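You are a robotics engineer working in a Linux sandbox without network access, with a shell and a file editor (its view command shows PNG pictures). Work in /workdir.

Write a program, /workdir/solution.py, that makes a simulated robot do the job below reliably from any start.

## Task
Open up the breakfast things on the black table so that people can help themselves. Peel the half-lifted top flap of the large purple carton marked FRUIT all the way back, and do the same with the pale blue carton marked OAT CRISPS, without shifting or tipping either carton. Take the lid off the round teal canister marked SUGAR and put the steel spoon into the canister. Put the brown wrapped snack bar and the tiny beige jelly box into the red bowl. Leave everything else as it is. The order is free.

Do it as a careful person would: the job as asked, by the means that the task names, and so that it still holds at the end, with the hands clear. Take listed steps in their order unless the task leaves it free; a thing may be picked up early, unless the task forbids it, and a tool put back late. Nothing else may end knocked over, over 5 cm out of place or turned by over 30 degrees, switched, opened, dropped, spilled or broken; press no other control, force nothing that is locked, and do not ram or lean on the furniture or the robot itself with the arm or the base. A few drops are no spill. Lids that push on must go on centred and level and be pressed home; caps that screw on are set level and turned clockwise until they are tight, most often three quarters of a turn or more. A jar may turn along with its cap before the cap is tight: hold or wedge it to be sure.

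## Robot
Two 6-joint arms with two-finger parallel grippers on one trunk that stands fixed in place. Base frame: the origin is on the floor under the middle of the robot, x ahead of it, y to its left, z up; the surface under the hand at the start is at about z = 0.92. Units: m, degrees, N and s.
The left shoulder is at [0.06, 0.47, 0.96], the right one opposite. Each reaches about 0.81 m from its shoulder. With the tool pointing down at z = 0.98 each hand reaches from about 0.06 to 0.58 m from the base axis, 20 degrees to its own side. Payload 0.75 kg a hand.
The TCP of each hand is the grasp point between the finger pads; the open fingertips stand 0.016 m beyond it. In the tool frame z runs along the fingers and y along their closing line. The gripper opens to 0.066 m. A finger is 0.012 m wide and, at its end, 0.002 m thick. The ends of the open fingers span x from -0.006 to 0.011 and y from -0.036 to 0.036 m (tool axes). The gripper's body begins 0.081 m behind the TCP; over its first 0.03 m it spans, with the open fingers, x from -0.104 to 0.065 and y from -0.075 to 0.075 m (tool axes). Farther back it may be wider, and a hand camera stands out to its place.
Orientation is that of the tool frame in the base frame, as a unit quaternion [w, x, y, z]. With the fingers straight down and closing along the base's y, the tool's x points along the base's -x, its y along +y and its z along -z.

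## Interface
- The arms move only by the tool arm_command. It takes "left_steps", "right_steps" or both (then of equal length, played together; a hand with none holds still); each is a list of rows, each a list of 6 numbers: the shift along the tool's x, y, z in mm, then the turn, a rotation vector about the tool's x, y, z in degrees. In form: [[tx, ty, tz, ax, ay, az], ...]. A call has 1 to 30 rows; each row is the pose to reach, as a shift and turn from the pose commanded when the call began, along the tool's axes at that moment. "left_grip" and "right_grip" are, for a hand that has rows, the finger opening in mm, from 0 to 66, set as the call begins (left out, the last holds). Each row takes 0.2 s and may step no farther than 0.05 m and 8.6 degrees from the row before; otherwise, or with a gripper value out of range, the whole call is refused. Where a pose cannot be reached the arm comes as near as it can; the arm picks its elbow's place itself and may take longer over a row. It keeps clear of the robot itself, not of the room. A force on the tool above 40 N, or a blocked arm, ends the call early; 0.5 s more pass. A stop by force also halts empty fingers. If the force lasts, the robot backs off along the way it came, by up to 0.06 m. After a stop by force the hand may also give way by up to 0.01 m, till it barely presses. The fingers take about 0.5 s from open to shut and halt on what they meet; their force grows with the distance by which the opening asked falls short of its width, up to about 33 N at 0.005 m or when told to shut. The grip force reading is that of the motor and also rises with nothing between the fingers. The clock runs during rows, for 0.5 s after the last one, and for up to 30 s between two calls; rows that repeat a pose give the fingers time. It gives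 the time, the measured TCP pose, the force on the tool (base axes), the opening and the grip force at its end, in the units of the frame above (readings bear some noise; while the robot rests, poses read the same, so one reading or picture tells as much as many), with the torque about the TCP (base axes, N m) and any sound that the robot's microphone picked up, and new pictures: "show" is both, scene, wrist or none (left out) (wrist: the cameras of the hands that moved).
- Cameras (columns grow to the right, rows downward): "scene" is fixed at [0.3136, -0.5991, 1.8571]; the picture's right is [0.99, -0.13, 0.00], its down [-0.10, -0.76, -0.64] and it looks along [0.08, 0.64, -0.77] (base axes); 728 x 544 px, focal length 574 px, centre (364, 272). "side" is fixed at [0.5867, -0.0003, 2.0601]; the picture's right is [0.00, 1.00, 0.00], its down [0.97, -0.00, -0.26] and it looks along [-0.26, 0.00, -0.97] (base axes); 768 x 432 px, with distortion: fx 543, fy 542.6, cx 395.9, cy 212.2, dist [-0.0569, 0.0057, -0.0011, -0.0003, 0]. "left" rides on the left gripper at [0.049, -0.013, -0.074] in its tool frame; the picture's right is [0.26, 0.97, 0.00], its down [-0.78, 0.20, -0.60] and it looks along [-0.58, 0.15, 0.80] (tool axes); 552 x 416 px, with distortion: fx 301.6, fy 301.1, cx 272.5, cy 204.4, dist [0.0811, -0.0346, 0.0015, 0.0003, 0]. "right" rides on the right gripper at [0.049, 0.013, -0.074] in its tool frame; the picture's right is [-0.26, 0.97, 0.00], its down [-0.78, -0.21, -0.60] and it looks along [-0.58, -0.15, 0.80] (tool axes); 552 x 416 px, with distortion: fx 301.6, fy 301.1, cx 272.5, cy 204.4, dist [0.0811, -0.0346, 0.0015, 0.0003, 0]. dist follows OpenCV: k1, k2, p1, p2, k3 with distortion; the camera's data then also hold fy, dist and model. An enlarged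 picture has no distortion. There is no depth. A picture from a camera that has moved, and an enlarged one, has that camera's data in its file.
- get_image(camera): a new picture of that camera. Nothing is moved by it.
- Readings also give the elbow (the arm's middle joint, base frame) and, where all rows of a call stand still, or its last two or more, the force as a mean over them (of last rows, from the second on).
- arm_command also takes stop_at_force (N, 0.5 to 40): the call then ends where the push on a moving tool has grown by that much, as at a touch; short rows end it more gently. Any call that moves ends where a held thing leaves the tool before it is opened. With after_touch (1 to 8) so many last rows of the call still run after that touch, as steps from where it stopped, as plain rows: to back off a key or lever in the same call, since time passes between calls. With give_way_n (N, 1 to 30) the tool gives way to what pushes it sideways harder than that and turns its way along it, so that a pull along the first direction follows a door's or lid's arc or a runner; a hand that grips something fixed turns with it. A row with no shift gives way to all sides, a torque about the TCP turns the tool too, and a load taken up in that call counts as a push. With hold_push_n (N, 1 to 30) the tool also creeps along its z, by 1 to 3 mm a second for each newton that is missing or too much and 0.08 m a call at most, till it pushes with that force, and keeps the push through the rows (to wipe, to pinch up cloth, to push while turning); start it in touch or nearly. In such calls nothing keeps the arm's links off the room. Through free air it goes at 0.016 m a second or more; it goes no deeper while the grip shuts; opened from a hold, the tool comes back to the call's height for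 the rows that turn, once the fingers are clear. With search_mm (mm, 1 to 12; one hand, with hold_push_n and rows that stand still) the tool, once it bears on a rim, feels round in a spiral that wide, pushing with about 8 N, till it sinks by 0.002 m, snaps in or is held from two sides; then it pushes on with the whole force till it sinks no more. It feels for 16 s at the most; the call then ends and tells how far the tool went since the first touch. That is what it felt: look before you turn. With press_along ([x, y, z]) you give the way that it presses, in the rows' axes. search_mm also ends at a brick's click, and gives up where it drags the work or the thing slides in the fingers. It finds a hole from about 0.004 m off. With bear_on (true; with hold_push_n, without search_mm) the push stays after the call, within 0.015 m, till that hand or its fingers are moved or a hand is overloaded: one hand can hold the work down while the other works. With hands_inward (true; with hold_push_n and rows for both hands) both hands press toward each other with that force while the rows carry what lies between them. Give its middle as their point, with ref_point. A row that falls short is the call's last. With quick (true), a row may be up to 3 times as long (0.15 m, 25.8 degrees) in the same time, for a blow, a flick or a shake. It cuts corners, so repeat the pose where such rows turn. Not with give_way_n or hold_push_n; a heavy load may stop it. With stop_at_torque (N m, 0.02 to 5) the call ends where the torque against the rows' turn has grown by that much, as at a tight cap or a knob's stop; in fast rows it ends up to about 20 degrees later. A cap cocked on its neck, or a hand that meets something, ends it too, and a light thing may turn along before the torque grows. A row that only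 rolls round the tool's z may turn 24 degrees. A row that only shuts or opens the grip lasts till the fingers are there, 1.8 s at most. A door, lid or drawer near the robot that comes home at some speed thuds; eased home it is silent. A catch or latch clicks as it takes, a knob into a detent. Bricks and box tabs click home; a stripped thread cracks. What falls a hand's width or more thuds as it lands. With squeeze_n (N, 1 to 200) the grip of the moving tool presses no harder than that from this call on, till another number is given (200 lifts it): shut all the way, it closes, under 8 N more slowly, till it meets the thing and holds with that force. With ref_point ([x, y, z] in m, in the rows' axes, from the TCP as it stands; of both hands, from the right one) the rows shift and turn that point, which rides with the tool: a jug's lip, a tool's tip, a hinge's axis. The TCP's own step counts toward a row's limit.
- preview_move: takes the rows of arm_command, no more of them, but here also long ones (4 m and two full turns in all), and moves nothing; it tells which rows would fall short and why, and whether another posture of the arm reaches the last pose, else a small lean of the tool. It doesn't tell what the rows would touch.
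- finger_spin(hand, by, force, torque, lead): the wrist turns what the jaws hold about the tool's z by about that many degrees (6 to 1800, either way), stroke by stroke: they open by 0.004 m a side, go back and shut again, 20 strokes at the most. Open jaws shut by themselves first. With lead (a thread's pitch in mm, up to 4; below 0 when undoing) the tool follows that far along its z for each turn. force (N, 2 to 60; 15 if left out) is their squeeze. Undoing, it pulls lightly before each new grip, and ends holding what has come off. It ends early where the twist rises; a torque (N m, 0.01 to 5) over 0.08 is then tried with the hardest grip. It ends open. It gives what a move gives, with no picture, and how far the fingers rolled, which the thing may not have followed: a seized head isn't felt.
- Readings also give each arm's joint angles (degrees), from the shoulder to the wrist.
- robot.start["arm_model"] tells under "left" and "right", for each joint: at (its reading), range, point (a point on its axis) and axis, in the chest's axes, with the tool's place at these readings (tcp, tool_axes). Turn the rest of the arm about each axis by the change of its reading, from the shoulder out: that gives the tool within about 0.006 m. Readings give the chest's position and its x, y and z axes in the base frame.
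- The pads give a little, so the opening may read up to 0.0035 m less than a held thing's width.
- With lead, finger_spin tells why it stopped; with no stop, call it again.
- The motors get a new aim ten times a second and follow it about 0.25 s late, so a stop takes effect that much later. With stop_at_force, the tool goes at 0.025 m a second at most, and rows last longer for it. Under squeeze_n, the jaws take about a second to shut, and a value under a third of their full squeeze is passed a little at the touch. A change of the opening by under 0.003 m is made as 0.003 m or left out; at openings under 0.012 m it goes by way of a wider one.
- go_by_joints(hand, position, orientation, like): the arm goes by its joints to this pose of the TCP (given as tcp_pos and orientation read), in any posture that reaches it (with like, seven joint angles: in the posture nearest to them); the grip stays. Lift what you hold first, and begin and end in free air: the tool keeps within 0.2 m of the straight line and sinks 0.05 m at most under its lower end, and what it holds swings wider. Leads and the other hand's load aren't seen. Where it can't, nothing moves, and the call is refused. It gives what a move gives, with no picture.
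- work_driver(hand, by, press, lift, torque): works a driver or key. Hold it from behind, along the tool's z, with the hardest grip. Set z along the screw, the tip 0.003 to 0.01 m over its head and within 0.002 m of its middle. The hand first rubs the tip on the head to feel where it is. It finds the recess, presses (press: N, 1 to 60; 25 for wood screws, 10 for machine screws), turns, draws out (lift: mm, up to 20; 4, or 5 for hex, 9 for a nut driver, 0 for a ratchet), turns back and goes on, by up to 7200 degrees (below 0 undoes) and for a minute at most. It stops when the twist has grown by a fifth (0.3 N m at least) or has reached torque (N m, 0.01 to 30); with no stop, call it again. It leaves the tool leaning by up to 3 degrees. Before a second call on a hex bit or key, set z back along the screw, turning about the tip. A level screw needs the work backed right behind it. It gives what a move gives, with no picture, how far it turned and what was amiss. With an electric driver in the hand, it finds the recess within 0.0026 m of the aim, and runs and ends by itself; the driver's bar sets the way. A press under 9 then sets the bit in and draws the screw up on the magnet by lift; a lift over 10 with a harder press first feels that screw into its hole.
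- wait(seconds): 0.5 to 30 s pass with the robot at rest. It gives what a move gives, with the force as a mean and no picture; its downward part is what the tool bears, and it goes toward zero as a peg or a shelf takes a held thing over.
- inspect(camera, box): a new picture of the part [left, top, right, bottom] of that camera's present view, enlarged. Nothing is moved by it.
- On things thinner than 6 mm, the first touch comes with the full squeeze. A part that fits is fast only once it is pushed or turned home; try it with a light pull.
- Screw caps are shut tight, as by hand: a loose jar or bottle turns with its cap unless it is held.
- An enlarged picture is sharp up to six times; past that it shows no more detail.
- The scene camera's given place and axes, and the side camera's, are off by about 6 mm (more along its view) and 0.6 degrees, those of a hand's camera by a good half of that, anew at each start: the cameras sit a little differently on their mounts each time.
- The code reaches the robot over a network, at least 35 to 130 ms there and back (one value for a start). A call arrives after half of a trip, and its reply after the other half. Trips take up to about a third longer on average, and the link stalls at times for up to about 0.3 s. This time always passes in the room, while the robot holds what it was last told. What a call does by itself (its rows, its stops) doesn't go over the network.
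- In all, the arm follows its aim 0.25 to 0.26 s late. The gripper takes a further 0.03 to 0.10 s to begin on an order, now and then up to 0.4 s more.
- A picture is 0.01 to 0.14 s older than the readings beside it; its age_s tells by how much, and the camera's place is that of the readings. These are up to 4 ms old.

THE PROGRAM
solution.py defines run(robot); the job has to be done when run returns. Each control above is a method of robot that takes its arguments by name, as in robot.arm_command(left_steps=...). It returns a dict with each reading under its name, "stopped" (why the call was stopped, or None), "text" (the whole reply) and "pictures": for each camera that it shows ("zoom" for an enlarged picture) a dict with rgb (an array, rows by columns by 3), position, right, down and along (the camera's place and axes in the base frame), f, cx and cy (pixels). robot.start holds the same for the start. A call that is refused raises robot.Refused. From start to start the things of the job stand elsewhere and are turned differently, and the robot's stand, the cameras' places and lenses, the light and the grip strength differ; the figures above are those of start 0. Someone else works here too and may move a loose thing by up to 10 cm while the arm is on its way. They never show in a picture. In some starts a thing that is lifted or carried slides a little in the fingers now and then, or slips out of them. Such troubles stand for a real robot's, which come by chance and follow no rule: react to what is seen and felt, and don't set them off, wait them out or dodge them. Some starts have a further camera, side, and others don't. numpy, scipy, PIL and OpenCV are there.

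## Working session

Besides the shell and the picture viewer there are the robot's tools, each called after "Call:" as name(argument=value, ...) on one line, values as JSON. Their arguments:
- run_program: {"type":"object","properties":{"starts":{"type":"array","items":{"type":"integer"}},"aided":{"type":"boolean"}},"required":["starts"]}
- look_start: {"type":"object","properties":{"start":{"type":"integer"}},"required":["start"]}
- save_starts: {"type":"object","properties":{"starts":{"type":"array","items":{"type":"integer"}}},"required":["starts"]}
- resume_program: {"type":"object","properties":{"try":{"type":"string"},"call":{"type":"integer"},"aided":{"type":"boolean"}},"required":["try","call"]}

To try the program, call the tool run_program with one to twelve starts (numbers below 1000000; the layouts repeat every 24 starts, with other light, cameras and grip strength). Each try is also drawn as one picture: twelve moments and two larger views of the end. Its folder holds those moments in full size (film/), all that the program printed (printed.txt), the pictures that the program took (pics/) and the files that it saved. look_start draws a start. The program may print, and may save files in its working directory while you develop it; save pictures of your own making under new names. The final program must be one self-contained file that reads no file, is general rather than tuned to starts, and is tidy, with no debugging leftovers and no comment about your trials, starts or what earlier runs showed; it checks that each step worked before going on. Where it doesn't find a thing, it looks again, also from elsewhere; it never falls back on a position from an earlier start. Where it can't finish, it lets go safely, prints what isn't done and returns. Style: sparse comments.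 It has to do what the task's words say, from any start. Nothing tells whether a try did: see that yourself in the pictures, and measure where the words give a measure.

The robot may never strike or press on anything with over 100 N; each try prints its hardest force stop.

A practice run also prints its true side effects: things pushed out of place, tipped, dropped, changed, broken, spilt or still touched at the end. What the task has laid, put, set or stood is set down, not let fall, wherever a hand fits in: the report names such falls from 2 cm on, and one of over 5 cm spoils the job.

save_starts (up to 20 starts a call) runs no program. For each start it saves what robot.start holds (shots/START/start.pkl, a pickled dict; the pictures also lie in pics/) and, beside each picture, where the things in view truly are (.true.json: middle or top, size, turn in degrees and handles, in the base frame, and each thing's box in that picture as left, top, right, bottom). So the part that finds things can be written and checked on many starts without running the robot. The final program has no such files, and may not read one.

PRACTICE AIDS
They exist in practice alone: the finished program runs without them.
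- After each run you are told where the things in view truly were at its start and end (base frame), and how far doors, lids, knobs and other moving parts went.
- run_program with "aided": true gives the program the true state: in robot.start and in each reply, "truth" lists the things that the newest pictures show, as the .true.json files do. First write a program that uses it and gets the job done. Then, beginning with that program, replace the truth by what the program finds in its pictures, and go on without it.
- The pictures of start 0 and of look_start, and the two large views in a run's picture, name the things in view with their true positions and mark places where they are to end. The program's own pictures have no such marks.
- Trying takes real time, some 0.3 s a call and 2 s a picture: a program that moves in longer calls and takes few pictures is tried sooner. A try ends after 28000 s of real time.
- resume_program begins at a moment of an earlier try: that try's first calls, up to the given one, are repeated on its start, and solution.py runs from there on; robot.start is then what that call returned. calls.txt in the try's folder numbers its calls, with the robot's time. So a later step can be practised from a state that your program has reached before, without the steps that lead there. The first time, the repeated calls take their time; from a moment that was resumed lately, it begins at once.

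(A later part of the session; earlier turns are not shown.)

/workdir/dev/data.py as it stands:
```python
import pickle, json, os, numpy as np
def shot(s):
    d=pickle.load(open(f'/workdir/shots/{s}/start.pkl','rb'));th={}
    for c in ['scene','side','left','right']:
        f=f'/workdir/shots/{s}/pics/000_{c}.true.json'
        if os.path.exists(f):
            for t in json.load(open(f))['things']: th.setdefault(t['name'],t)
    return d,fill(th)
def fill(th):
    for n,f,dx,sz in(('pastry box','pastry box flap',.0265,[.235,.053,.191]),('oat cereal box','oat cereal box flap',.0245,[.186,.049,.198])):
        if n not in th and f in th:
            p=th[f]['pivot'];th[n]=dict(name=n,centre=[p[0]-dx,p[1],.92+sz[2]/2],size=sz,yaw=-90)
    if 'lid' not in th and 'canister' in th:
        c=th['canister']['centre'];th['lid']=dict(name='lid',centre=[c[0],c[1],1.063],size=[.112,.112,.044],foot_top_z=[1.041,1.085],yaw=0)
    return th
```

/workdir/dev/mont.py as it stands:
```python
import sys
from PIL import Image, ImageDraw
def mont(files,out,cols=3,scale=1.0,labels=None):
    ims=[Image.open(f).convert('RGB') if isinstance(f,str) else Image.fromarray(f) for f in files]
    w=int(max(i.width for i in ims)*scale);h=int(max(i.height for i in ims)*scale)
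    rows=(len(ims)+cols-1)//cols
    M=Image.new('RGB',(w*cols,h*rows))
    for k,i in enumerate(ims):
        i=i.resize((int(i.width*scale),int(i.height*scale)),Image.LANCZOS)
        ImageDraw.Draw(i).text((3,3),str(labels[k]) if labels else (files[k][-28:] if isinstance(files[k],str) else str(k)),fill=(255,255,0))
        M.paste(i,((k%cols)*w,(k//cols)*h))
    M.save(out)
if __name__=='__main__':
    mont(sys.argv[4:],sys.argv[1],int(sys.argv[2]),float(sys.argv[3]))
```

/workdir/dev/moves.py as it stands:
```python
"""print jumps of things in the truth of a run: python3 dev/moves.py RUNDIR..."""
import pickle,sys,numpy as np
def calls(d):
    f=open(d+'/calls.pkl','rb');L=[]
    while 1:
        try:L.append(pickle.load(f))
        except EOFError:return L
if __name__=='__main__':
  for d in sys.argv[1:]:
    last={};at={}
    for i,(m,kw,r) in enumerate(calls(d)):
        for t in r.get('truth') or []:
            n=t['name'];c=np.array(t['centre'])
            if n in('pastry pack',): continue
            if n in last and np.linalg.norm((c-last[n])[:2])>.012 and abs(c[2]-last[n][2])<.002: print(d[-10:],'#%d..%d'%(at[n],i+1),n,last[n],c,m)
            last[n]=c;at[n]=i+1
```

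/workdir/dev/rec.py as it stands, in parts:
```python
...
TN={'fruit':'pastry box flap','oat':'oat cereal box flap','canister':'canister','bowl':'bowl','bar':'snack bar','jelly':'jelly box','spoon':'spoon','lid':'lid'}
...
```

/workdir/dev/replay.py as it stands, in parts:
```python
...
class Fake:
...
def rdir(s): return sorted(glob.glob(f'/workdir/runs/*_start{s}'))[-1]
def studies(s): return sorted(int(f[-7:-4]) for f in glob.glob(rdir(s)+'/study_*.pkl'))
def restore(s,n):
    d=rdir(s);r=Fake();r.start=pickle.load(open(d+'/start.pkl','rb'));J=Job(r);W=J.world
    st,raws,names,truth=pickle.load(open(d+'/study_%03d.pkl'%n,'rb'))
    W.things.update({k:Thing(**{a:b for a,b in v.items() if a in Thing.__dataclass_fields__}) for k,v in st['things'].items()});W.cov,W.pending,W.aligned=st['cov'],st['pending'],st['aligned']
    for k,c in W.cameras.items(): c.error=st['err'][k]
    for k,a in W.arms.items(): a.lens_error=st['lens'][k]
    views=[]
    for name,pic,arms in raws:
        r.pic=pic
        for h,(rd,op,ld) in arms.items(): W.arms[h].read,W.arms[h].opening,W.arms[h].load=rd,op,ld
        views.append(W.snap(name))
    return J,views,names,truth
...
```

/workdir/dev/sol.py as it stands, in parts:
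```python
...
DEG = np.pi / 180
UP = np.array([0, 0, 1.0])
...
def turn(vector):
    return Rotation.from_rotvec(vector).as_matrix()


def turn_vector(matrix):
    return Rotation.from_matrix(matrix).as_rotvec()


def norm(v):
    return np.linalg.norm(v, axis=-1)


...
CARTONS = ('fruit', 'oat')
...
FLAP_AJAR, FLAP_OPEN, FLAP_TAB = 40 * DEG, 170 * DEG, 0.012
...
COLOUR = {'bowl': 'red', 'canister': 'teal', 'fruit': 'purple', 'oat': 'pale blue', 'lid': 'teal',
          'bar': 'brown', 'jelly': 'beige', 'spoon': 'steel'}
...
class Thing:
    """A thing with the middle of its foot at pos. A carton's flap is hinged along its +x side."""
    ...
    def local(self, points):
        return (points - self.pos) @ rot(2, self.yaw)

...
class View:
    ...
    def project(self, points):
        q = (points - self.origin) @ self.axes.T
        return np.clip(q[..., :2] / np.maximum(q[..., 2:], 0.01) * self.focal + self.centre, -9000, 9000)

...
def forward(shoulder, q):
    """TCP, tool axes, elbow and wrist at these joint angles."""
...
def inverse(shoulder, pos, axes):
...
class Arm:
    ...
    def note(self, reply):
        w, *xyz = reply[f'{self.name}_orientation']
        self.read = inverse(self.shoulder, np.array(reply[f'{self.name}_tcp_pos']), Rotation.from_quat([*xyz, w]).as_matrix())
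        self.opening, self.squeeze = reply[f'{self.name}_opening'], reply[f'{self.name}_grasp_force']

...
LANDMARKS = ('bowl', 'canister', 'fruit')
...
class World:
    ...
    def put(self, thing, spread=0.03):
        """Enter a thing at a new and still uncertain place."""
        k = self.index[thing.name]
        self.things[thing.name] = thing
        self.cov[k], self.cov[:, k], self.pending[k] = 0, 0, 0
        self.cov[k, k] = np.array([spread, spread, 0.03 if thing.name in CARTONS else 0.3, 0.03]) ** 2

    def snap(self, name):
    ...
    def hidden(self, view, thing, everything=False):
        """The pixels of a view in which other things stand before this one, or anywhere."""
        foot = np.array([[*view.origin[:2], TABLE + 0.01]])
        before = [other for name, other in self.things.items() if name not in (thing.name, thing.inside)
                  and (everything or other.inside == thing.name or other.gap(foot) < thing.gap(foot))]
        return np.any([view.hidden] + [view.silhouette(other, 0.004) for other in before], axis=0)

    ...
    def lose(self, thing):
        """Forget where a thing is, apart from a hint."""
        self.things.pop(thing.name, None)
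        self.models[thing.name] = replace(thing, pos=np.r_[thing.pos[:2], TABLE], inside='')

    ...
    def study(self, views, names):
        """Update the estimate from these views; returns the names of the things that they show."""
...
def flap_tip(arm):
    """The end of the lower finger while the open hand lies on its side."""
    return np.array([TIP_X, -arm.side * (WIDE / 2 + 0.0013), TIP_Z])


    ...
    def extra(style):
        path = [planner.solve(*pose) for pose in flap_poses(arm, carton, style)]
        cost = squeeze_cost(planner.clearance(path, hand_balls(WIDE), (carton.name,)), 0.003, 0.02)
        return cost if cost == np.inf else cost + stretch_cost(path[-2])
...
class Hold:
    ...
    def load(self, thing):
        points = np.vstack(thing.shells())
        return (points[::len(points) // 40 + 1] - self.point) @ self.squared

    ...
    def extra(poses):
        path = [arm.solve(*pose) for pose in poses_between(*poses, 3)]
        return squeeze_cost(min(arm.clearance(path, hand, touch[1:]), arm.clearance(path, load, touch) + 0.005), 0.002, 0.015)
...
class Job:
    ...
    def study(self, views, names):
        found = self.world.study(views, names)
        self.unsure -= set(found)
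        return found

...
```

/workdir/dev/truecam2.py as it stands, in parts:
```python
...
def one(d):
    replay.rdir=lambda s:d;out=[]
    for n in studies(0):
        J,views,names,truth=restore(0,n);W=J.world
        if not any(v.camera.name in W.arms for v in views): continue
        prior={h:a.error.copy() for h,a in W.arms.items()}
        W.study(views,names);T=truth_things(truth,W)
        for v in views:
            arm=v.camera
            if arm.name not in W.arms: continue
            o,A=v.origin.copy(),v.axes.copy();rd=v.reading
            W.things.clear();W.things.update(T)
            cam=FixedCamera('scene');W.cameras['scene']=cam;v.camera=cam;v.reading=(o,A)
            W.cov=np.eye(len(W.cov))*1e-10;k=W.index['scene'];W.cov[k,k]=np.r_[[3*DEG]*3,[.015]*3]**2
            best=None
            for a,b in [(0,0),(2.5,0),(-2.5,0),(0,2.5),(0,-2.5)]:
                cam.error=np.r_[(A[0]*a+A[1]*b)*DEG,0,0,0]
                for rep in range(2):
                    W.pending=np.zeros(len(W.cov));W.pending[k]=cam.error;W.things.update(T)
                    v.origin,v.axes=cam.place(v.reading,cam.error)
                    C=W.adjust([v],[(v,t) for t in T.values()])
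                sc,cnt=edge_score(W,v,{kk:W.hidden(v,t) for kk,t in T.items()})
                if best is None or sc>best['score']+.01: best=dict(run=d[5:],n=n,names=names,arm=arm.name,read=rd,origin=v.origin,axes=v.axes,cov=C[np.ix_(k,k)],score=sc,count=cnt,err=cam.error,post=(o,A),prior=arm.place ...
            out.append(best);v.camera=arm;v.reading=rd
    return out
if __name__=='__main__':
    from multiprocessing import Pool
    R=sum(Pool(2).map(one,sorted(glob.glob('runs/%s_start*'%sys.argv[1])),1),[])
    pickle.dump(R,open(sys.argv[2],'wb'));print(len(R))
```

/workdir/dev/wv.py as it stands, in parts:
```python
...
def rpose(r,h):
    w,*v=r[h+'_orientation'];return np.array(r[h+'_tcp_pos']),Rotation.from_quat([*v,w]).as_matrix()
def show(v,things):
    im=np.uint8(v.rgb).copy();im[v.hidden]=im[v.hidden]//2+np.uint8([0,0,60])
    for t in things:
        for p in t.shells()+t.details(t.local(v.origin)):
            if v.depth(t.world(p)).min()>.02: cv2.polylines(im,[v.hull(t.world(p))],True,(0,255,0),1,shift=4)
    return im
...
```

```bash
cd /workdir; OMP_NUM_THREADS=1 timeout 570 python3 dev/truecam2.py '016*' dev/cams16.pkl; cat > dev/t_cams.py <<'E'
import sys;sys.path.insert(0,'/workdir/dev')
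from wv import *
R=pickle.load(open(sys.argv[1],'rb'))
for r in R:
    if sys.argv[2] not in r['run']: continue
    l,le,la=r['lens']
    def tcp(o,A):
        ax=A.T@la;return o-ax@(l+le),ax
    p,ax=tcp(r['origin'],r['axes']);a,aa=tcp(*r['prior']);b,ba=tcp(*r['post'])
    sd=np.sqrt(np.diag(r['cov']))
    print(r['run'],r['n'],r['arm'][0],r['names'][0] if len(r['names'])<3 else 'all','q',np.round(r['read']/DEG).astype(int),'sc%.2f n%d sd%.1f'%(r['score'],r['count'],norm(sd[3:])*1000),'prior',np.round((a-p)*1000).astype(int),'%.1f'%(norm(turn_vector(aa@ax.T))/DEG),'post',np.round((b-p)*1000).astype(int),'%.1f'%(norm(turn_vector(ba@ax.T))/DEG))
E
python3 dev/t_cams.py dev/cams17.pkl start5;python3 dev/t_cams.py dev/cams17.pkl start3
```

```text
274
017_start5 15 l all q [-55  -8  67   4 112 -18] sc1.37 n220 sd2.4 prior [ 3 -3  7] 4.0 post [ 0 -3  1] 0.5
017_start5 15 l all q [ -6  -9  64 -10 106  85] sc1.35 n221 sd2.5 prior [1 3 4] 3.5 post [2 1 0] 0.7
017_start5 15 l all q [-26   4  54   9 109  68] sc1.40 n250 sd1.7 prior [0 1 5] 3.8 post [ 0 -1 -2] 0.2
017_start5 15 r all q [ 56  -9  68  -5 111  19] sc1.48 n295 sd2.3 prior [-10   6   0] 4.5 post [-3  1 -5] 0.8
017_start5 15 r all q [  5  -9  65  10 106 -86] sc1.41 n306 sd1.9 prior [-1 -2  3] 4.5 post [ 0  0 -5] 0.5
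017_start5 15 r all q [ 25   4  54  -9 109 -69] sc1.43 n331 sd1.4 prior [-2  0  2] 4.3 post [ 0  1 -3] 0.3
017_start5 20 r bar q [ 29  -2 102  -4  66  28] sc1.40 n213 sd0.9 prior [-2  6 -5] 1.2 post [-2  5 -5] 1.2
017_start5 26 r bar q [ 29   1 107  -4  59  29] sc1.15 n185 sd0.8 prior [-1  0 -4] 1.4 post [-1  0 -4] 1.4
017_start5 42 r bowl q [38 17 78  3 71 -7] sc1.37 n141 sd2.1 prior [5 9 3] 4.6 post [5 9 1] 4.7
017_start5 48 r bowl q [37 17 83  3 65 -7] sc1.30 n133 sd1.7 prior [0 2 0] 2.1 post [0 2 0] 2.0
017_start5 61 r bar q [40  4 86  1 76  2] sc1.33 n222 sd1.2 prior [-4  3  5] 1.5 post [-4  3  5] 1.6
017_start5 66 r jelly q [  9   4  90   3  82 -37] sc1.41 n221 sd1.0 prior [-1  4 -6] 0.3 post [-1  4 -6] 0.3
017_start5 73 r jelly q [ 10   5  97   2  74 -36] sc1.33 n186 sd1.2 prior [ 1  4 -7] 1.5 post [ 1  3 -7] 1.5
017_start5 99 r bowl q [43 23 66  1 88  1] sc1.38 n181 sd1.7 prior [1 4 5] 1.9 post [1 4 3] 2.1
017_start5 105 r bowl q [43 23 70  2 82  1] sc1.38 n163 sd1.3 prior [-5  1 -1] 2.9 post [-5  1 -1] 2.9
017_start5 118 r jelly q [41 -2 80  1 87  3] sc1.29 n268 sd1.3 prior [-5  7 11] 2.9 post [-4  8 12] 2.7
017_start5 123 r oat q [ 52   1  87 -52  56 -22] sc1.31 n244 sd1.2 prior [ 9  6 -6] 1.5 post [ 9  7 -3] 1.2
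017_start5 131 r oat q [ 43  10  79 -48  48 -28] sc1.29 n174 sd1.6 prior [ 3  8 -2] 2.2 post [ 3  8 -2] 2.1
017_start5 166 r oat q [ 52   0  88 -53  55 -22] sc1.24 n243 sd1.1 prior [ 7  7 -5] 1.0 post [ 7  6 -5] 1.1
017_start5 169 r oat q [ 52   2  84 -52  57 -24] sc1.36 n226 sd1.2 prior [ 5  6 -3] 0.8 post [ 4  6 -3] 0.9
017_start5 177 r oat q [ 43  10  77 -48  49 -29] sc1.40 n156 sd1.8 prior [ 3  7 -3] 1.1 post [ 2  7 -3] 1.0
017_start5 213 r oat q [ 53   3  83 -52  58 -23] sc1.38 n224 sd1.2 prior [ 3  5 -2] 0.8 post [ 2  4 -1] 0.8
017_start5 221 l fruit q [-53  10  79  43  35  40] sc1.40 n260 sd0.9 prior [  1  -9 -10] 2.2 post [  3  -8 -10] 2.0
017_start5 229 l fruit q [-46  18  71  34  30  51] sc1.40 n223 sd1.6 prior [-4  0 -7] 1.4 post [-3  0 -6] 1.4
017_start5 266 l fruit q [-54   9  81  44  34  39] sc1.37 n244 sd1.0 prior [ 5 -7 -8] 2.2 post [ 6 -7 -8] 2.1
017_start5 269 l fruit q [-54  10  78  41  36  42] sc1.36 n243 sd1.0 prior [ 7 -7 -9] 2.1 post [ 8 -6 -8] 2.1
017_start5 277 l fruit q [-46  19  68  31  33  54] sc1.37 n209 sd1.5 prior [  7 -14 -13] 2.0 post [  8 -14 -12] 2.0
017_start5 312 l fruit q [-53   9  78  40  36  44] sc1.37 n236 sd1.1 prior [ 7 -5 -8] 2.0 post [ 8 -5 -7] 1.9
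017_start5 317 l canister q [-48  31  38  -5  76   9] sc1.34 n305 sd0.6 prior [ 2  1 -3] 1.1 post [ 2  0 -2] 1.1
017_start5 323 l canister q [-48  31  47  -5  69  10] sc1.28 n287 sd0.5 prior [ 3 -1 -4] 1.1 post [ 3 -1 -3] 1.1
017_start5 354 l lid q [-29  -9 101   2  76  -5] sc1.34 n120 sd3.9 prior [ 3 -2 -4] 0.9 post [ 2 -2 -4] 0.8
017_start5 359 l spoon q [-50  12  68   4  89 -64] sc1.29 n179 sd2.0 prior [ 3  2 -1] 0.6 post [ 3  2 -1] 0.7
017_start5 362 l spoon q [-30  50  31  -7 109 -45] sc1.47 n69 sd12.0 prior [-2 -1 -9] 0.8 post [-2  0 -9] 0.8
017_start5 368 l spoon q [-31  48  41  -7 101 -44] sc1.31 n76 sd11.0 prior [  5   3 -19] 2.4 post [  5   3 -19] 2.4
017_start5 387 l canister q [-53  17  64  18  26 -20] sc1.41 n45 sd21.0 prior [ 3  2 -1] 1.7 post [ 3  2 -1] 1.7
017_start5 390 l canister q [-53  17  64  18  26 -20] sc1.39 n45 sd21.2 prior [3 2 0] 1.9 post [3 2 0] 1.9
017_start5 393 l canister q [-53  17  65  19  26 -20] sc1.41 n44 sd21.1 prior [3 2 0] 1.8 post [3 2 0] 1.8
017_start5 396 l canister q [-53  17  65  19  27 -20] sc1.45 n42 sd21.2 prior [ 8  6 -2] 2.7 post [ 8  6 -2] 2.7
017_start5 399 l canister q [-53  17  65  18  26 -20] sc1.42 n42 sd21.4 prior [ 3  2 -2] 1.3 post [ 3  2 -2] 1.3
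017_start5 402 l canister q [-53  17  64  18  26 -19] sc1.41 n42 sd21.3 prior [ 1  2 -4] 0.7 post [ 1  2 -4] 0.7
017_start5 427 l canister q [-52  38  32   3  99  -4] sc1.40 n323 sd0.7 prior [ 0  0 -4] 0.3 post [-1  4 -1] 0.3
017_start5 431 l canister q [-53  10  65   4  79  -6] sc1.35 n307 sd1.1 prior [2 4 1] 0.7 post [2 4 0] 0.7
017_start3 15 l all q [-55  -9  68   5 111 -18] sc1.42 n297 sd2.1 prior [-6 -8  5] 4.2 post [ 2 -5 -1] 0.4
017_start3 15 l all q [ -6  -8  64 -10 106  85] sc1.40 n349 sd1.7 prior [-1 -2  6] 4.6 post [ 3  0 -4] 1.2
017_start3 15 l all q [-25   4  54   9 109  68] sc1.40 n373 sd1.4 prior [-2 -1  0] 5.0 post [ 2  0 -6] 1.0
017_start3 15 r all q [ 56  -9  67  -4 112  19] sc1.43 n273 sd1.9 prior [-4  1  2] 3.4 post [3 0 1] 0.5
017_start3 15 r all q [  5  -9  65  10 106 -85] sc1.36 n328 sd1.9 prior [-1  5  7] 2.8 post [0 5 3] 0.7
017_start3 15 r all q [ 26   3  56  -9 108 -68] sc1.39 n317 sd1.5 prior [0 3 3] 2.8 post [2 3 2] 0.6
017_start3 20 r bar q [46  4 97  2 68  8] sc1.38 n242 sd1.0 prior [ 0  2 -1] 0.3 post [ 0  2 -1] 0.3
017_start3 26 r bar q [ 46   6 102   2  60   9] sc1.34 n224 sd1.2 prior [ 0  1 -3] 1.3 post [ 0  0 -3] 1.2
017_start3 42 r bowl q [52 38 48  2 83  9] sc1.37 n147 sd1.6 prior [4 1 8] 2.2 post [4 2 5] 2.2
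017_start3 48 r bowl q [52 37 54  2 77 10] sc1.40 n130 sd0.8 prior [4 2 3] 1.8 post [4 2 2] 1.8
017_start3 61 r bar q [ 54  31  34   3 103   3] sc1.38 n352 sd1.2 prior [3 6 3] 1.4 post [3 6 3] 1.2
017_start3 67 r jelly q [  8  47  37  34  83 -69] sc1.50 n135 sd1.2 prior [ 0  4 -3] 1.0 post [ 0  4 -3] 0.9
017_start3 73 r jelly q [  9  47  44  35  77 -71] sc1.48 n135 sd1.6 prior [ 0  5 -3] 0.7 post [ 0  5 -3] 0.6
017_start3 95 r bowl q [48 22 73  2 51  3] sc1.42 n169 sd0.6 prior [2 5 2] 1.3 post [3 4 0] 1.7
017_start3 101 r bowl q [48 22 79  2 45  4] sc1.30 n127 sd0.6 prior [ 2  4 -1] 0.9 post [ 3  5 -2] 0.8
017_start3 109 r jelly q [ 56  38  37   3  93 106] sc1.46 n159 sd1.6 prior [3 4 8] 2.1 post [4 4 7] 2.1
017_start3 115 r oat q [ 45   5  84  -9  26 -75] sc1.29 n273 sd1.2 prior [ 7  5 -6] 0.5 post [ 5  5 -4] 0.7
017_start3 123 r oat q [ 38  15  75   6  25 -92] sc1.32 n248 sd1.2 prior [ 1  2 -3] 0.3 post [ 1  2 -3] 0.4
017_start3 157 r oat q [ 45   5  84  -9  26 -75] sc1.20 n283 sd1.1 prior [ 4  5 -5] 0.9 post [ 4  5 -5] 0.9
017_start3 165 l fruit q [-52   4  85  52  57  22] sc1.37 n209 sd0.9 prior [-1 -5 -5] 1.4 post [ 1 -5 -2] 0.9
017_start3 173 l fruit q [-44  11  79  48  50  26] sc1.38 n172 sd1.6 prior [  6 -12  -7] 1.5 post [  6 -12  -6] 1.5
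017_start3 209 l fruit q [-52   3  86  51  57  22] sc1.41 n207 sd0.9 prior [ 3 -5 -3] 1.1 post [ 3 -4 -4] 1.2
017_start3 212 l fruit q [-52   4  82  50  59  25] sc1.41 n200 sd0.9 prior [ 4 -5 -3] 1.2 post [ 4 -5 -3] 1.2
017_start3 220 l fruit q [-43  11  76  47  52  30] sc1.31 n164 sd1.7 prior [ 4 -7 -3] 1.5 post [ 4 -7 -3] 1.5
017_start3 255 l fruit q [-52   3  82  49  59  25] sc1.40 n198 sd0.9 prior [ 3 -5 -2] 1.3 post [ 3 -4 -2] 1.3
017_start3 260 l canister q [-41  29  35  -3 102  -1] sc1.41 n334 sd0.5 prior [ 1 -4 -3] 0.3 post [ 0 -4 -2] 0.3
017_start3 266 l canister q [-41  27  45  -3  94  -1] sc1.41 n316 sd0.5 prior [ 0 -3 -1] 0.5 post [ 0 -3 -1] 0.5
017_start3 297 l lid q [-16 -22 111  -4  78   0] sc1.32 n116 sd4.3 prior [3 4 2] 1.8 post [2 4 2] 1.8
017_start3 303 l spoon q [-32   2  78   9  81 144] sc1.34 n205 sd1.4 prior [-1 -4 -1] 1.2 post [-1 -4 -1] 1.1
017_start3 306 l spoon q [-43  -4 108  14  61 125] sc1.47 n93 sd4.7 prior [-2  0 -1] 0.9 post [-3 -1  0] 0.9
017_start3 312 l spoon q [-42  -1 112  15  53 125] sc1.44 n78 sd10.7 prior [-5 -4 -8] 0.2 post [-5 -4 -8] 0.1
017_start3 329 l canister q [-38  -1  81 -12  34  10] sc1.45 n95 sd9.1 prior [-4 -7  6] 1.9 post [-4 -7  6] 1.9
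017_start3 344 l canister q [-39   6  92 -10  27  10] sc1.45 n78 sd13.2 prior [-3 -4 -6] 1.3 post [-3 -4 -6] 1.3
017_start3 357 l canister q [-43  12  52  -4 104  -1] sc1.40 n328 sd1.1 prior [-1 -2  1] 0.5 post [ 0 -1  2] 0.4
```

```bash
cd /workdir; cat > dev/errmodel3.py <<'E'
import sys;sys.path.insert(0,'/workdir/dev')
from wv import *
from scipy.optimize import least_squares
R=pickle.load(open('dev/cams17.pkl','rb'))+pickle.load(open('dev/cams16.pkl','rb'))
R=[r for r in R if r['score']>1.28 and r['count']>140 and norm(np.sqrt(np.diag(r['cov']))[3:])<.0026]
groups=sorted({(r['run'],r['arm']) for r in R});print(len(R),len(groups))
def torques(q):
    """gravity torque on joints 2..5 for point masses"""
    def U(q):
        pos,axes,elbow,wrist=forward(0,q)
        hand=wrist+axes@[-.015,0,.09]
        return 9.81*(.8*elbow[2]*.6+.6*(elbow[2]+wrist[2])/2+.2*wrist[2]+.9*hand[2])
    return np.array([-(U(q+d)-U(q-d))/2e-4 for d in np.eye(6)*1e-4])
def resid(r,dq,shift,rot3,lens3):
    l,le,la=r['lens']
    pos,axes=forward(r['shoulder']+shift,r['read']+dq)[:2]
    o=pos+axes@(l+le+lens3);A=la@(axes@turn(rot3)).T
    return np.r_[turn_vector(A.T@r['axes']),o-r['origin']]
for r in R:
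    r['tau']=torques(r['read']);x0=np.zeros(15)
    f=lambda x:resid(r,x[:6],x[6:9],x[9:12],x[12:])
    r['r0']=f(x0);r['J']=np.transpose([(f(d)-f(-d))/2e-4 for d in np.eye(15)*1e-4])
    C=r['cov']+np.diag(np.r_[[.15*DEG]*3,[.0007]*3]**2);r['L']=np.linalg.cholesky(np.linalg.inv(C)).T
def fit(feat,ng,extra=(1,1),verbose=True,per=None):
    """feat(r)->6 x ng map from global parameters to joint offsets"""
    n=15*len(groups)+ng;sp=np.r_[np.array([1,1,1,3,2,2.5])*DEG,[.005]*3,[.35*DEG*extra[0]+1e-9]*3,[.001*extra[1]+1e-9]*3]
    prior=np.diag(1/np.r_[np.tile(sp,len(groups)),np.ones(ng)])
    x=np.zeros(n);w=np.ones(len(R))
    for it in range(6):
        A=[prior];b=[-prior@x];E=[]
        for r,ww in zip(R,w):
            g=15*groups.index((r['run'],r['arm']));F=feat(r);p=x[g:g+15].copy();p[:6]+=F@x[n-ng:]
            e=resid(r,p[:6],p[6:9],p[9:12],p[12:]);E.append(e)
            J=np.zeros((6,n));J[:,g:g+15]=r['J'];J[:,n-ng:]=r['J'][:,:6]@F
            A.append(ww*r['L']@J);b.append(-ww*r['L']@e)
        A=np.vstack(A);x=x+np.linalg.lstsq(A,np.concatenate(b),rcond=None)[0]
        chi=np.array([norm(r['L']@e) for r,e in zip(R,E)]);w=1/np.sqrt(1+(chi/4)**2)
    E=np.array(E);sd=np.sqrt(np.diag(np.linalg.inv(A.T@A)))
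    print('median chi %.2f p90 %.2f ang %.2f pos %.1f'%(np.median(chi),np.percentile(chi,90),np.median(norm(E[:,:3]))/DEG,np.median(norm(E[:,3:]))*1000),'glob',x[n-ng:]/DEG,'+-',sd[n-ng:]/DEG)
    return x,E,chi
if __name__=='__main__':
    print('tau range',np.min([r['tau'] for r in R],0),np.max([r['tau'] for r in R],0))
    fit(lambda r:np.zeros((6,0)),0,(0,0))
    fit(lambda r:np.zeros((6,0)),0,(1,0))
    fit(lambda r:np.zeros((6,0)),0,(1,1))
    x,E,chi=fit(lambda r:np.diag(r['tau'])[:,1:],5)
    fit(lambda r:np.diag(np.tanh(r['tau']/.05))[:,1:],5)
    fit(lambda r:np.c_[np.diag(r['tau'])[:,1:],np.diag(np.tanh(r['tau']/.05))[:,1:]],10)
    P=x[:15*len(groups)].reshape(-1,15);print(P[:,:6].mean(0)/DEG,P[:,:6].std(0)/DEG,P[:,6:9].mean(0)*1e3,P[:,6:9].std(0)*1e3,P[:,9:12].std(0)/DEG,P[:,12:].mean(0)*1e3,P[:,12:].std(0)*1e3)
E
OMP_NUM_THREADS=1 python3 dev/errmodel3.py
```

```text
250 20
tau range [-0.    0.84  3.53 -0.69 -0.08 -0.12] [-0.    9.11  4.85  0.51  0.73  0.12]
median chi 3.85 p90 7.97 ang 0.53 pos 3.3 glob [] +- []
median chi 3.46 p90 7.64 ang 0.50 pos 3.2 glob [] +- []
median chi 3.34 p90 7.31 ang 0.47 pos 3.0 glob [] +- []
median chi 3.35 p90 7.12 ang 0.45 pos 2.9 glob [ 0.01 -0.13 -0.15  0.26 -1.  ] +- [0.01 0.03 0.1  0.14 0.45]
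median chi 3.35 p90 7.26 ang 0.47 pos 3.0 glob [ 0.02 -0.27 -0.03 -0.08 -0.11] +- [0.23 0.24 0.02 0.09 0.04]
median chi 3.33 p90 7.08 ang 0.45 pos 2.9 glob [ 0.01 -0.19 -0.08  0.47  0.57 -0.06  0.62 -0.01 -0.18 -0.16] +- [0.01 0.04 0.17 0.16 1.19 0.24 0.3  0.04 0.1  0.11]
[ 0.47  0.    0.3  -1.21  0.85 -0.09] [1.02 0.4  0.47 2.96 1.06 2.15] [ 0.19  0.09 -2.94] [3.68 3.12 2.07] [0.23 0.33 0.08] [-0.11 -0.14  0.06] [0.75 0.61 0.62]
```

```bash
cd /workdir; cat > dev/errmodel4.py <<'E'
from errmodel3 import *
from moves import calls
import collections
H={}
for run in {r['run'] for r in R}:
    L=calls('runs/'+run);q={h:None for h in('left','right')};s={h:np.zeros(6) for h in q};sh={r['arm']:r['shoulder'] for r in R if r['run']==run}
    for i,(m,kw,rep) in enumerate(L):
        if m=='arm_command':
            h='left' if 'left_steps' in kw else 'right'
            if h not in sh: continue
            qq=inverse(sh[h],*rpose(rep,h))
            if q[h] is not None: s[h]=np.clip(s[h]+(qq-q[h])/(.4*DEG),-1,1)
            q[h]=qq
        elif m=='get_image' and kw['camera'] in q and q[kw['camera']] is not None: H.setdefault((run,kw['camera']),[]).append((i+1,q[kw['camera']],s[kw['camera']].copy()))
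for r in R:
    c=[x for x in H[r['run'],r['arm']] if x[0]<=r['n']];x=min(c[-3:],key=lambda x:norm(x[1]-r['read']));r['s']=x[2];r['dq']=(r['read']-x[1])/DEG
print('pic reading - last reply: ',np.percentile(np.abs([r['dq'] for r in R]),[50,90,99],axis=0))
x,E,chi=fit(lambda r:np.diag(r['s']),6)
for name in ('all','bar','bowl','jelly','oat','fruit','canister','spoon'):
    k=[i for i,r in enumerate(R) if (r['names'][0] if len(r['names'])<3 else 'all')==name]
    if k: print(name,len(k),'chi %.1f'%np.median(chi[k]),'mean',E[k,:3].mean(0)/DEG,E[k,3:].mean(0)*1000,'sd',E[k,:3].std(0)/DEG,E[k,3:].std(0)*1000)
f=lambda g:(lambda r:np.diag(g(r)))
fit(f(lambda r:r['read']-[0,.2,1.3,0,1.2,0]),6)
fit(lambda r:np.c_[np.diag(np.sin(r['read'])),np.diag(np.cos(r['read']))],12)
E
OMP_NUM_THREADS=1 python3 dev/errmodel4.py
```

```text
250 20
pic reading - last reply:  [[0.07 0.08 0.12 0.09 0.08 0.1 ]
 [0.2  0.18 0.28 0.27 0.21 0.27]
 [0.37 0.3  0.54 0.55 0.5  0.49]]
median chi 3.35 p90 7.29 ang 0.47 pos 3.0 glob [-0.01  0.01 -0.03  0.01 -0.01 -0.01] +- [0.01 0.01 0.01 0.02 0.02 0.02]
all 58 chi 2.5 mean [ 0.1  -0.06  0.05] [-0.68 -0.52  0.56] sd [0.26 0.28 0.15] [1.98 1.62 2.05]
bar 20 chi 4.8 mean [-0.07 -0.27 -0.09] [-0.58  0.68 -1.56] sd [0.52 0.44 0.21] [0.84 1.7  3.75]
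bowl 29 chi 7.9 mean [-0.13  0.96 -0.01] [1.95 0.63 4.31] sd [0.84 0.99 0.44] [3.55 2.81 3.32]
jelly 12 chi 3.4 mean [ 0.04  0.28 -0.13] [0.19 0.02 0.99] sd [0.78 0.68 0.31] [1.85 2.11 6.27]
oat 30 chi 4.4 mean [-0.1  -0.06 -0.09] [-0.25  1.32 -0.32] sd [0.29 0.83 0.41] [2.88 2.05 2.13]
fruit 33 chi 2.9 mean [-0.04  0.02 -0.14] [ 1.37 -1.88 -0.84] sd [0.24 0.32 0.22] [2.17 2.58 1.66]
canister 32 chi 2.9 mean [-0.04  0.08 -0.05] [0.26 0.75 0.65] sd [0.24 0.43 0.17] [1.72 1.51 1.63]
spoon 28 chi 2.1 mean [-0.09  0.03  0.01] [-0.02  0.27  0.33] sd [0.4  0.22 0.15] [1.24 2.16 2.54]
median chi 3.41 p90 6.83 ang 0.47 pos 2.9 glob [-0.24 -0.12 -0.29  0.02 -0.17 -0.1 ] +- [0.06 0.05 0.05 0.04 0.04 0.02]
median chi 3.42 p90 6.92 ang 0.46 pos 2.8 glob [-0.37 -0.15  0.    0.01 -0.41 -0.19  0.29 -0.27  0.33 -0.15  0.09 -0.09] +- [0.08 0.05 0.12 0.05 0.19 0.04 0.1  0.17 0.06 0.11 0.06 0.04]
```

```bash
cd /workdir; cat > dev/chain.py <<'E'
"""replay all studies of runs in a chain with the present code; errors of the TCP relative to the thing looked at"""
import sys;sys.path.insert(0,'/workdir/dev')
from replay import *
import replay,time
from moves import calls
CAM={}
for f in glob.glob('/workdir/dev/cams*.pkl'):
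    for r in pickle.load(open(f,'rb')): CAM.setdefault((r['run'],r['n']),[]).append(r)
def chain(d):
    r=Fake();r.start=pickle.load(open(d+'/start.pkl','rb'));J=Job(r);W=J.world;last={}
    for n in sorted(int(f[-7:-4]) for f in glob.glob(d+'/study_*.pkl')):
        st,raws,names,truth=pickle.load(open(d+'/study_%03d.pkl'%n,'rb'))
        S={k:Thing(**{a:b for a,b in v.items() if a in Thing.__dataclass_fields__}) for k,v in st['things'].items()}
        for k in list(W.things):
            if k not in S: W.lose(W.things[k])
        for k,t in S.items():
            i=W.index[k][0]
            if k not in W.things or t.inside!=W.things[k].inside or (k not in LANDMARKS+CARTONS and abs(st['cov'][i,i]-.03**2)<1e-9): W.put(t)
            W.things[k].covered,W.things[k].with_spoon=t.covered,t.with_spoon
            if k in CARTONS and abs(t.flap-FLAP_OPEN)<1e-9: W.things[k].flap=FLAP_OPEN;W.pushed.add(k)
        for k,a in W.arms.items(): a.lens_error=st['lens'][k]
        views=[]
        for name,pic,arms in raws:
            r.pic=pic
            for h,(rd,op,ld) in arms.items(): W.arms[h].read,W.arms[h].opening,W.arms[h].load=rd,op,ld
            views.append(W.snap(name))
        names=[x for x in names if x]
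        t0=time.process_time();found=W.study(views,names)
        yield J,n,views,names,found,truth,time.process_time()-t0
def tipfit(J,d,L,n,k,arm):
    c=J.things[k];out=[];last=None;p0=None;keep=arm.read
    for m,kw,r in L[n:]:
        if m!='arm_command': break
        T=[t for t in r['truth'] if t['name']==TN[k]+' flap']
        if not T: continue
        T=T[0];a=T['now'];p0=p0 or T['pivot'];arm.note(r);pos,axes=arm.pose
        x,_,z=c.local(pos+axes@flap_tip(arm))-np.multiply(c.size,[.5,0,1]);x-=T['pivot'][0]-p0[0]
        if last is not None and a>last+1 and 105<a<169.5 and z<.045: out.append((a,1000*(x*np.sin(a*DEG)+z*np.cos(a*DEG))))
        last=a
    arm.read=keep;o=np.array(out)
    if len(o)>4 and o[:,0].max()>140: return np.median(o[o[:,0]<125,1]) if (o[:,0]<125).any() else np.nan,np.median(o[o[:,0]>138,1])
def one(d):
    out=[];L=calls(d)
    for J,n,views,names,found,truth,cpu in chain(d):
        row=dict(run=d[5:],n=n,names=names,found=found,cpu=cpu);out.append(row)
        if len(names)!=1 or not found: continue
        k=names[0];v=views[0];t=J.things[k]
        if k in CARTONS:
            T=truth[TN[k]+' flap'];row['flap']=(T['now'],t.flap/DEG);row['pos']=(t.pos-T['pivot']+[t.size[0]/2,0,0])[:2]*1000
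            row['tip']=tipfit(J,d,L,n,k,v.camera)
        for c in CAM.get((d[5:],n),[]):
            if k in c['things'] and c['score']>1.25 and norm(np.sqrt(np.diag(c['cov']))[3:])<.003:
                l,le,la=c['lens'];tcp=lambda o,A:o-A.T@la@(l+le)
                row['rel']=((tcp(v.origin,v.axes)-t.pos)-(tcp(c['origin'],c['axes'])-c['things'][k]['pos']))*1000;row['ang']=norm(turn_vector(v.axes.T@c['axes']))/DEG
    return out
if __name__=='__main__':
    from multiprocessing import Pool
    R=sum(Pool(2).map(one,sorted(glob.glob('runs/%s_start*'%sys.argv[1])),1),[]);pickle.dump(R,open('dev/chain.out','wb'))
    for k in COLOUR:
        E=np.array([r['rel'] for r in R if 'rel' in r and r['names']==[k]]);A=[r['ang'] for r in R if 'rel' in r and r['names']==[k]]
        if len(E): print('%-8s'%k,len(E),'mean',E.mean(0).round(1),'rms',np.sqrt((E**2).mean(0)).round(1),'max',abs(E).max(0).round(0),'ang med %.1f max %.1f'%(np.median(A),max(A)))
    T=[(r['run'],r['names'][0],r['tip']) for r in R if r.get('tip')];print('tip',' '.join('%s%s:%+.0f,%+.0f'%(a[1:3]+'/'+a[9:],b[0],*c) for a,b,c in T));X=np.array([c for *_,c in T]);print('tip mean',np.nanmean(X,0),'sd',np.nanstd(X,0))
    print('flap',' '.join('%.0f:%+.0f'%(a,b-a) for a,b in (r['flap'] for r in R if 'flap' in r) if a>45))
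    print('missed',[(r['run'],r['n'],r['names'][0]) for r in R if len(r['names'])==1 and not r['found']],'cpu %.2f'%np.mean([r['cpu'] for r in R if len(r['names'])==1]))
E
time OMP_NUM_THREADS=1 python3 dev/chain.py '01[67]*'
```

```text
bowl     33 mean [3.1 1.9 2. ] rms [4.1 3.1 3.1] max [9. 7. 8.] ang med 1.8 max 6.3
canister 36 mean [0.9 0.4 0.4] rms [1.9 1.6 1.8] max [5. 6. 4.] ang med 0.7 max 1.8
fruit    33 mean [ 5.3 -4.1 -3.1] rms [8.2 5.5 4.5] max [25. 15. 12.] ang med 1.0 max 2.1
oat      32 mean [ 4.  -2.6 -1.8] rms [ 8.6 13.4  2.4] max [42. 37.  6.] ang med 0.8 max 2.5
bar      18 mean [ 0.3  1.1 -2.6] rms [1.4 1.8 3.9] max [4. 3. 8.] ang med 0.6 max 3.8
jelly    19 mean [ 1.6  2.3 -4.2] rms [2.3 3.9 5.2] max [ 5. 12. 12.] ang med 0.8 max 1.5
spoon    15 mean [ 0.2 -1.3  0.1] rms [1.3 2.2 1.2] max [3. 5. 3.] ang med 0.9 max 1.4
tip 16/0o:-2,-1 16/0f:-5,-5 16/1o:-4,+3 16/1f:-0,-1 16/10o:+1,-0 16/10f:-2,-2 16/3o:+1,+0 16/3f:+6,+5 16/4o:+2,+3 16/4f:+1,-0 16/5o:+2,+3 17/10o:+1,+1 17/10f:-4,-3 17/3o:-1,-0 17/3f:+6,+5 17/5o:+3,+3 17/5f:+1,+8 17/6o:-0,-2 17/6f:-4,-5
tip mean [-0.01  0.59] sd [3.02 3.27]
flap 165:+2 170:-1 158:+6 170:+2 170:+3 170:+2 170:+2 163:+4 160:+3 170:+2 167:+3 130:+14 168:+4 170:-1 166:+4 161:+5 161:+5 161:+6 166:+5 159:+5 159:+5 159:+5 170:+3 148:+14 148:+14 148:+14 154:+12 111:+8 111:+9 111:+9 111:+8 170:-1 166:+4
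missed [('016_start10', 284, 'lid'), ('016_start4', 312, 'spoon'), ('016_start4', 329, 'spoon'), ('016_start4', 333, 'spoon'), ('016_start4', 350, 'spoon'), ('016_start4', 354, 'spoon'), ('016_start4', 371, 'spoon'), ('017_start5', 387, 'canister'), ('017_start5', 390, 'canister'), ('017_start5', 393, 'canister'), ('017_start5', 396, 'canister'), ('017_start5', 399, 'canister'), ('017_start5', 402, 'canister')] cpu 0.24
real	1m31.638s
user	2m47.327s
sys	0m2.117s
```

```bash
cd /workdir; cat > dev/errmodel5.py <<'E'
import errmodel3
from errmodel3 import *
ALL=pickle.load(open('dev/cams17.pkl','rb'))+pickle.load(open('dev/cams16.pkl','rb'))
errmodel3.R[:]=[r for r in R if r['names']!=['bowl']]
x,E,chi=fit(lambda r:np.zeros((6,0)),0)
P={g:x[15*i:15*i+15] for i,g in enumerate(groups)}
for r in ALL:
    p=P[r['run'],r['arm']];l,le,la=r['lens'];pos,axes=forward(r['shoulder']+p[6:9],r['read']+p[:6])[:2]
    r['model']=pos+axes@(l+le+p[12:]),la@(axes@turn(p[9:12])).T
pickle.dump(ALL,open('dev/model_cams.pkl','wb'))
E
OMP_NUM_THREADS=1 python3 dev/errmodel5.py; cat > dev/v2.py <<'E'
"""overlay of true things with the model cameras: v2.py COLS SCALE run:n,n"""
import sys;sys.path.insert(0,'dev')
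from replay import *
import replay
ALL=pickle.load(open('dev/model_cams.pkl','rb'));ims=[];lab=[]
for a in sys.argv[3:]:
    d,ns=a.split(':');replay.rdir=lambda s:'runs/'+d
    for n in ns.split(','):
        J,views,names,truth=restore(0,int(n));c=[r for r in ALL if r['run']==d and r['n']==int(n)][0]
        v=views[0];v.origin,v.axes=c['model'];v.hidden[:]=0;T=[Thing(**t) for t in c['things'].values()]
        s=2;v.rgb=cv2.resize(v.rgb,None,fx=s,fy=s,interpolation=cv2.INTER_CUBIC).clip(0,255);v.focal=v.focal*s;v.centre=v.centre*s+(s-1)/2;v.hidden=np.zeros(v.rgb.shape[:2],bool)
        im=show(v,T);u,w=v.project(c['things'][names[0]]['pos']+UP*(.19 if names[0] in CARTONS else .02)).astype(int);u=np.clip(u-330,0,1104-660);w=np.clip(w-270,0,832-540)
        ims.append(im[w:w+540,u:u+660]);lab.append(f'{d}:{n}')
mont(ims,'view/m.png',int(sys.argv[1]),float(sys.argv[2]),lab)
E
OMP_NUM_THREADS=1 python3 dev/v2.py 2 1 017_start5:42,99,221,123 017_start3:48,173
```

```text
250 20
median chi 3.10 p90 6.27 ang 0.41 pos 2.7 glob [] +- []
```

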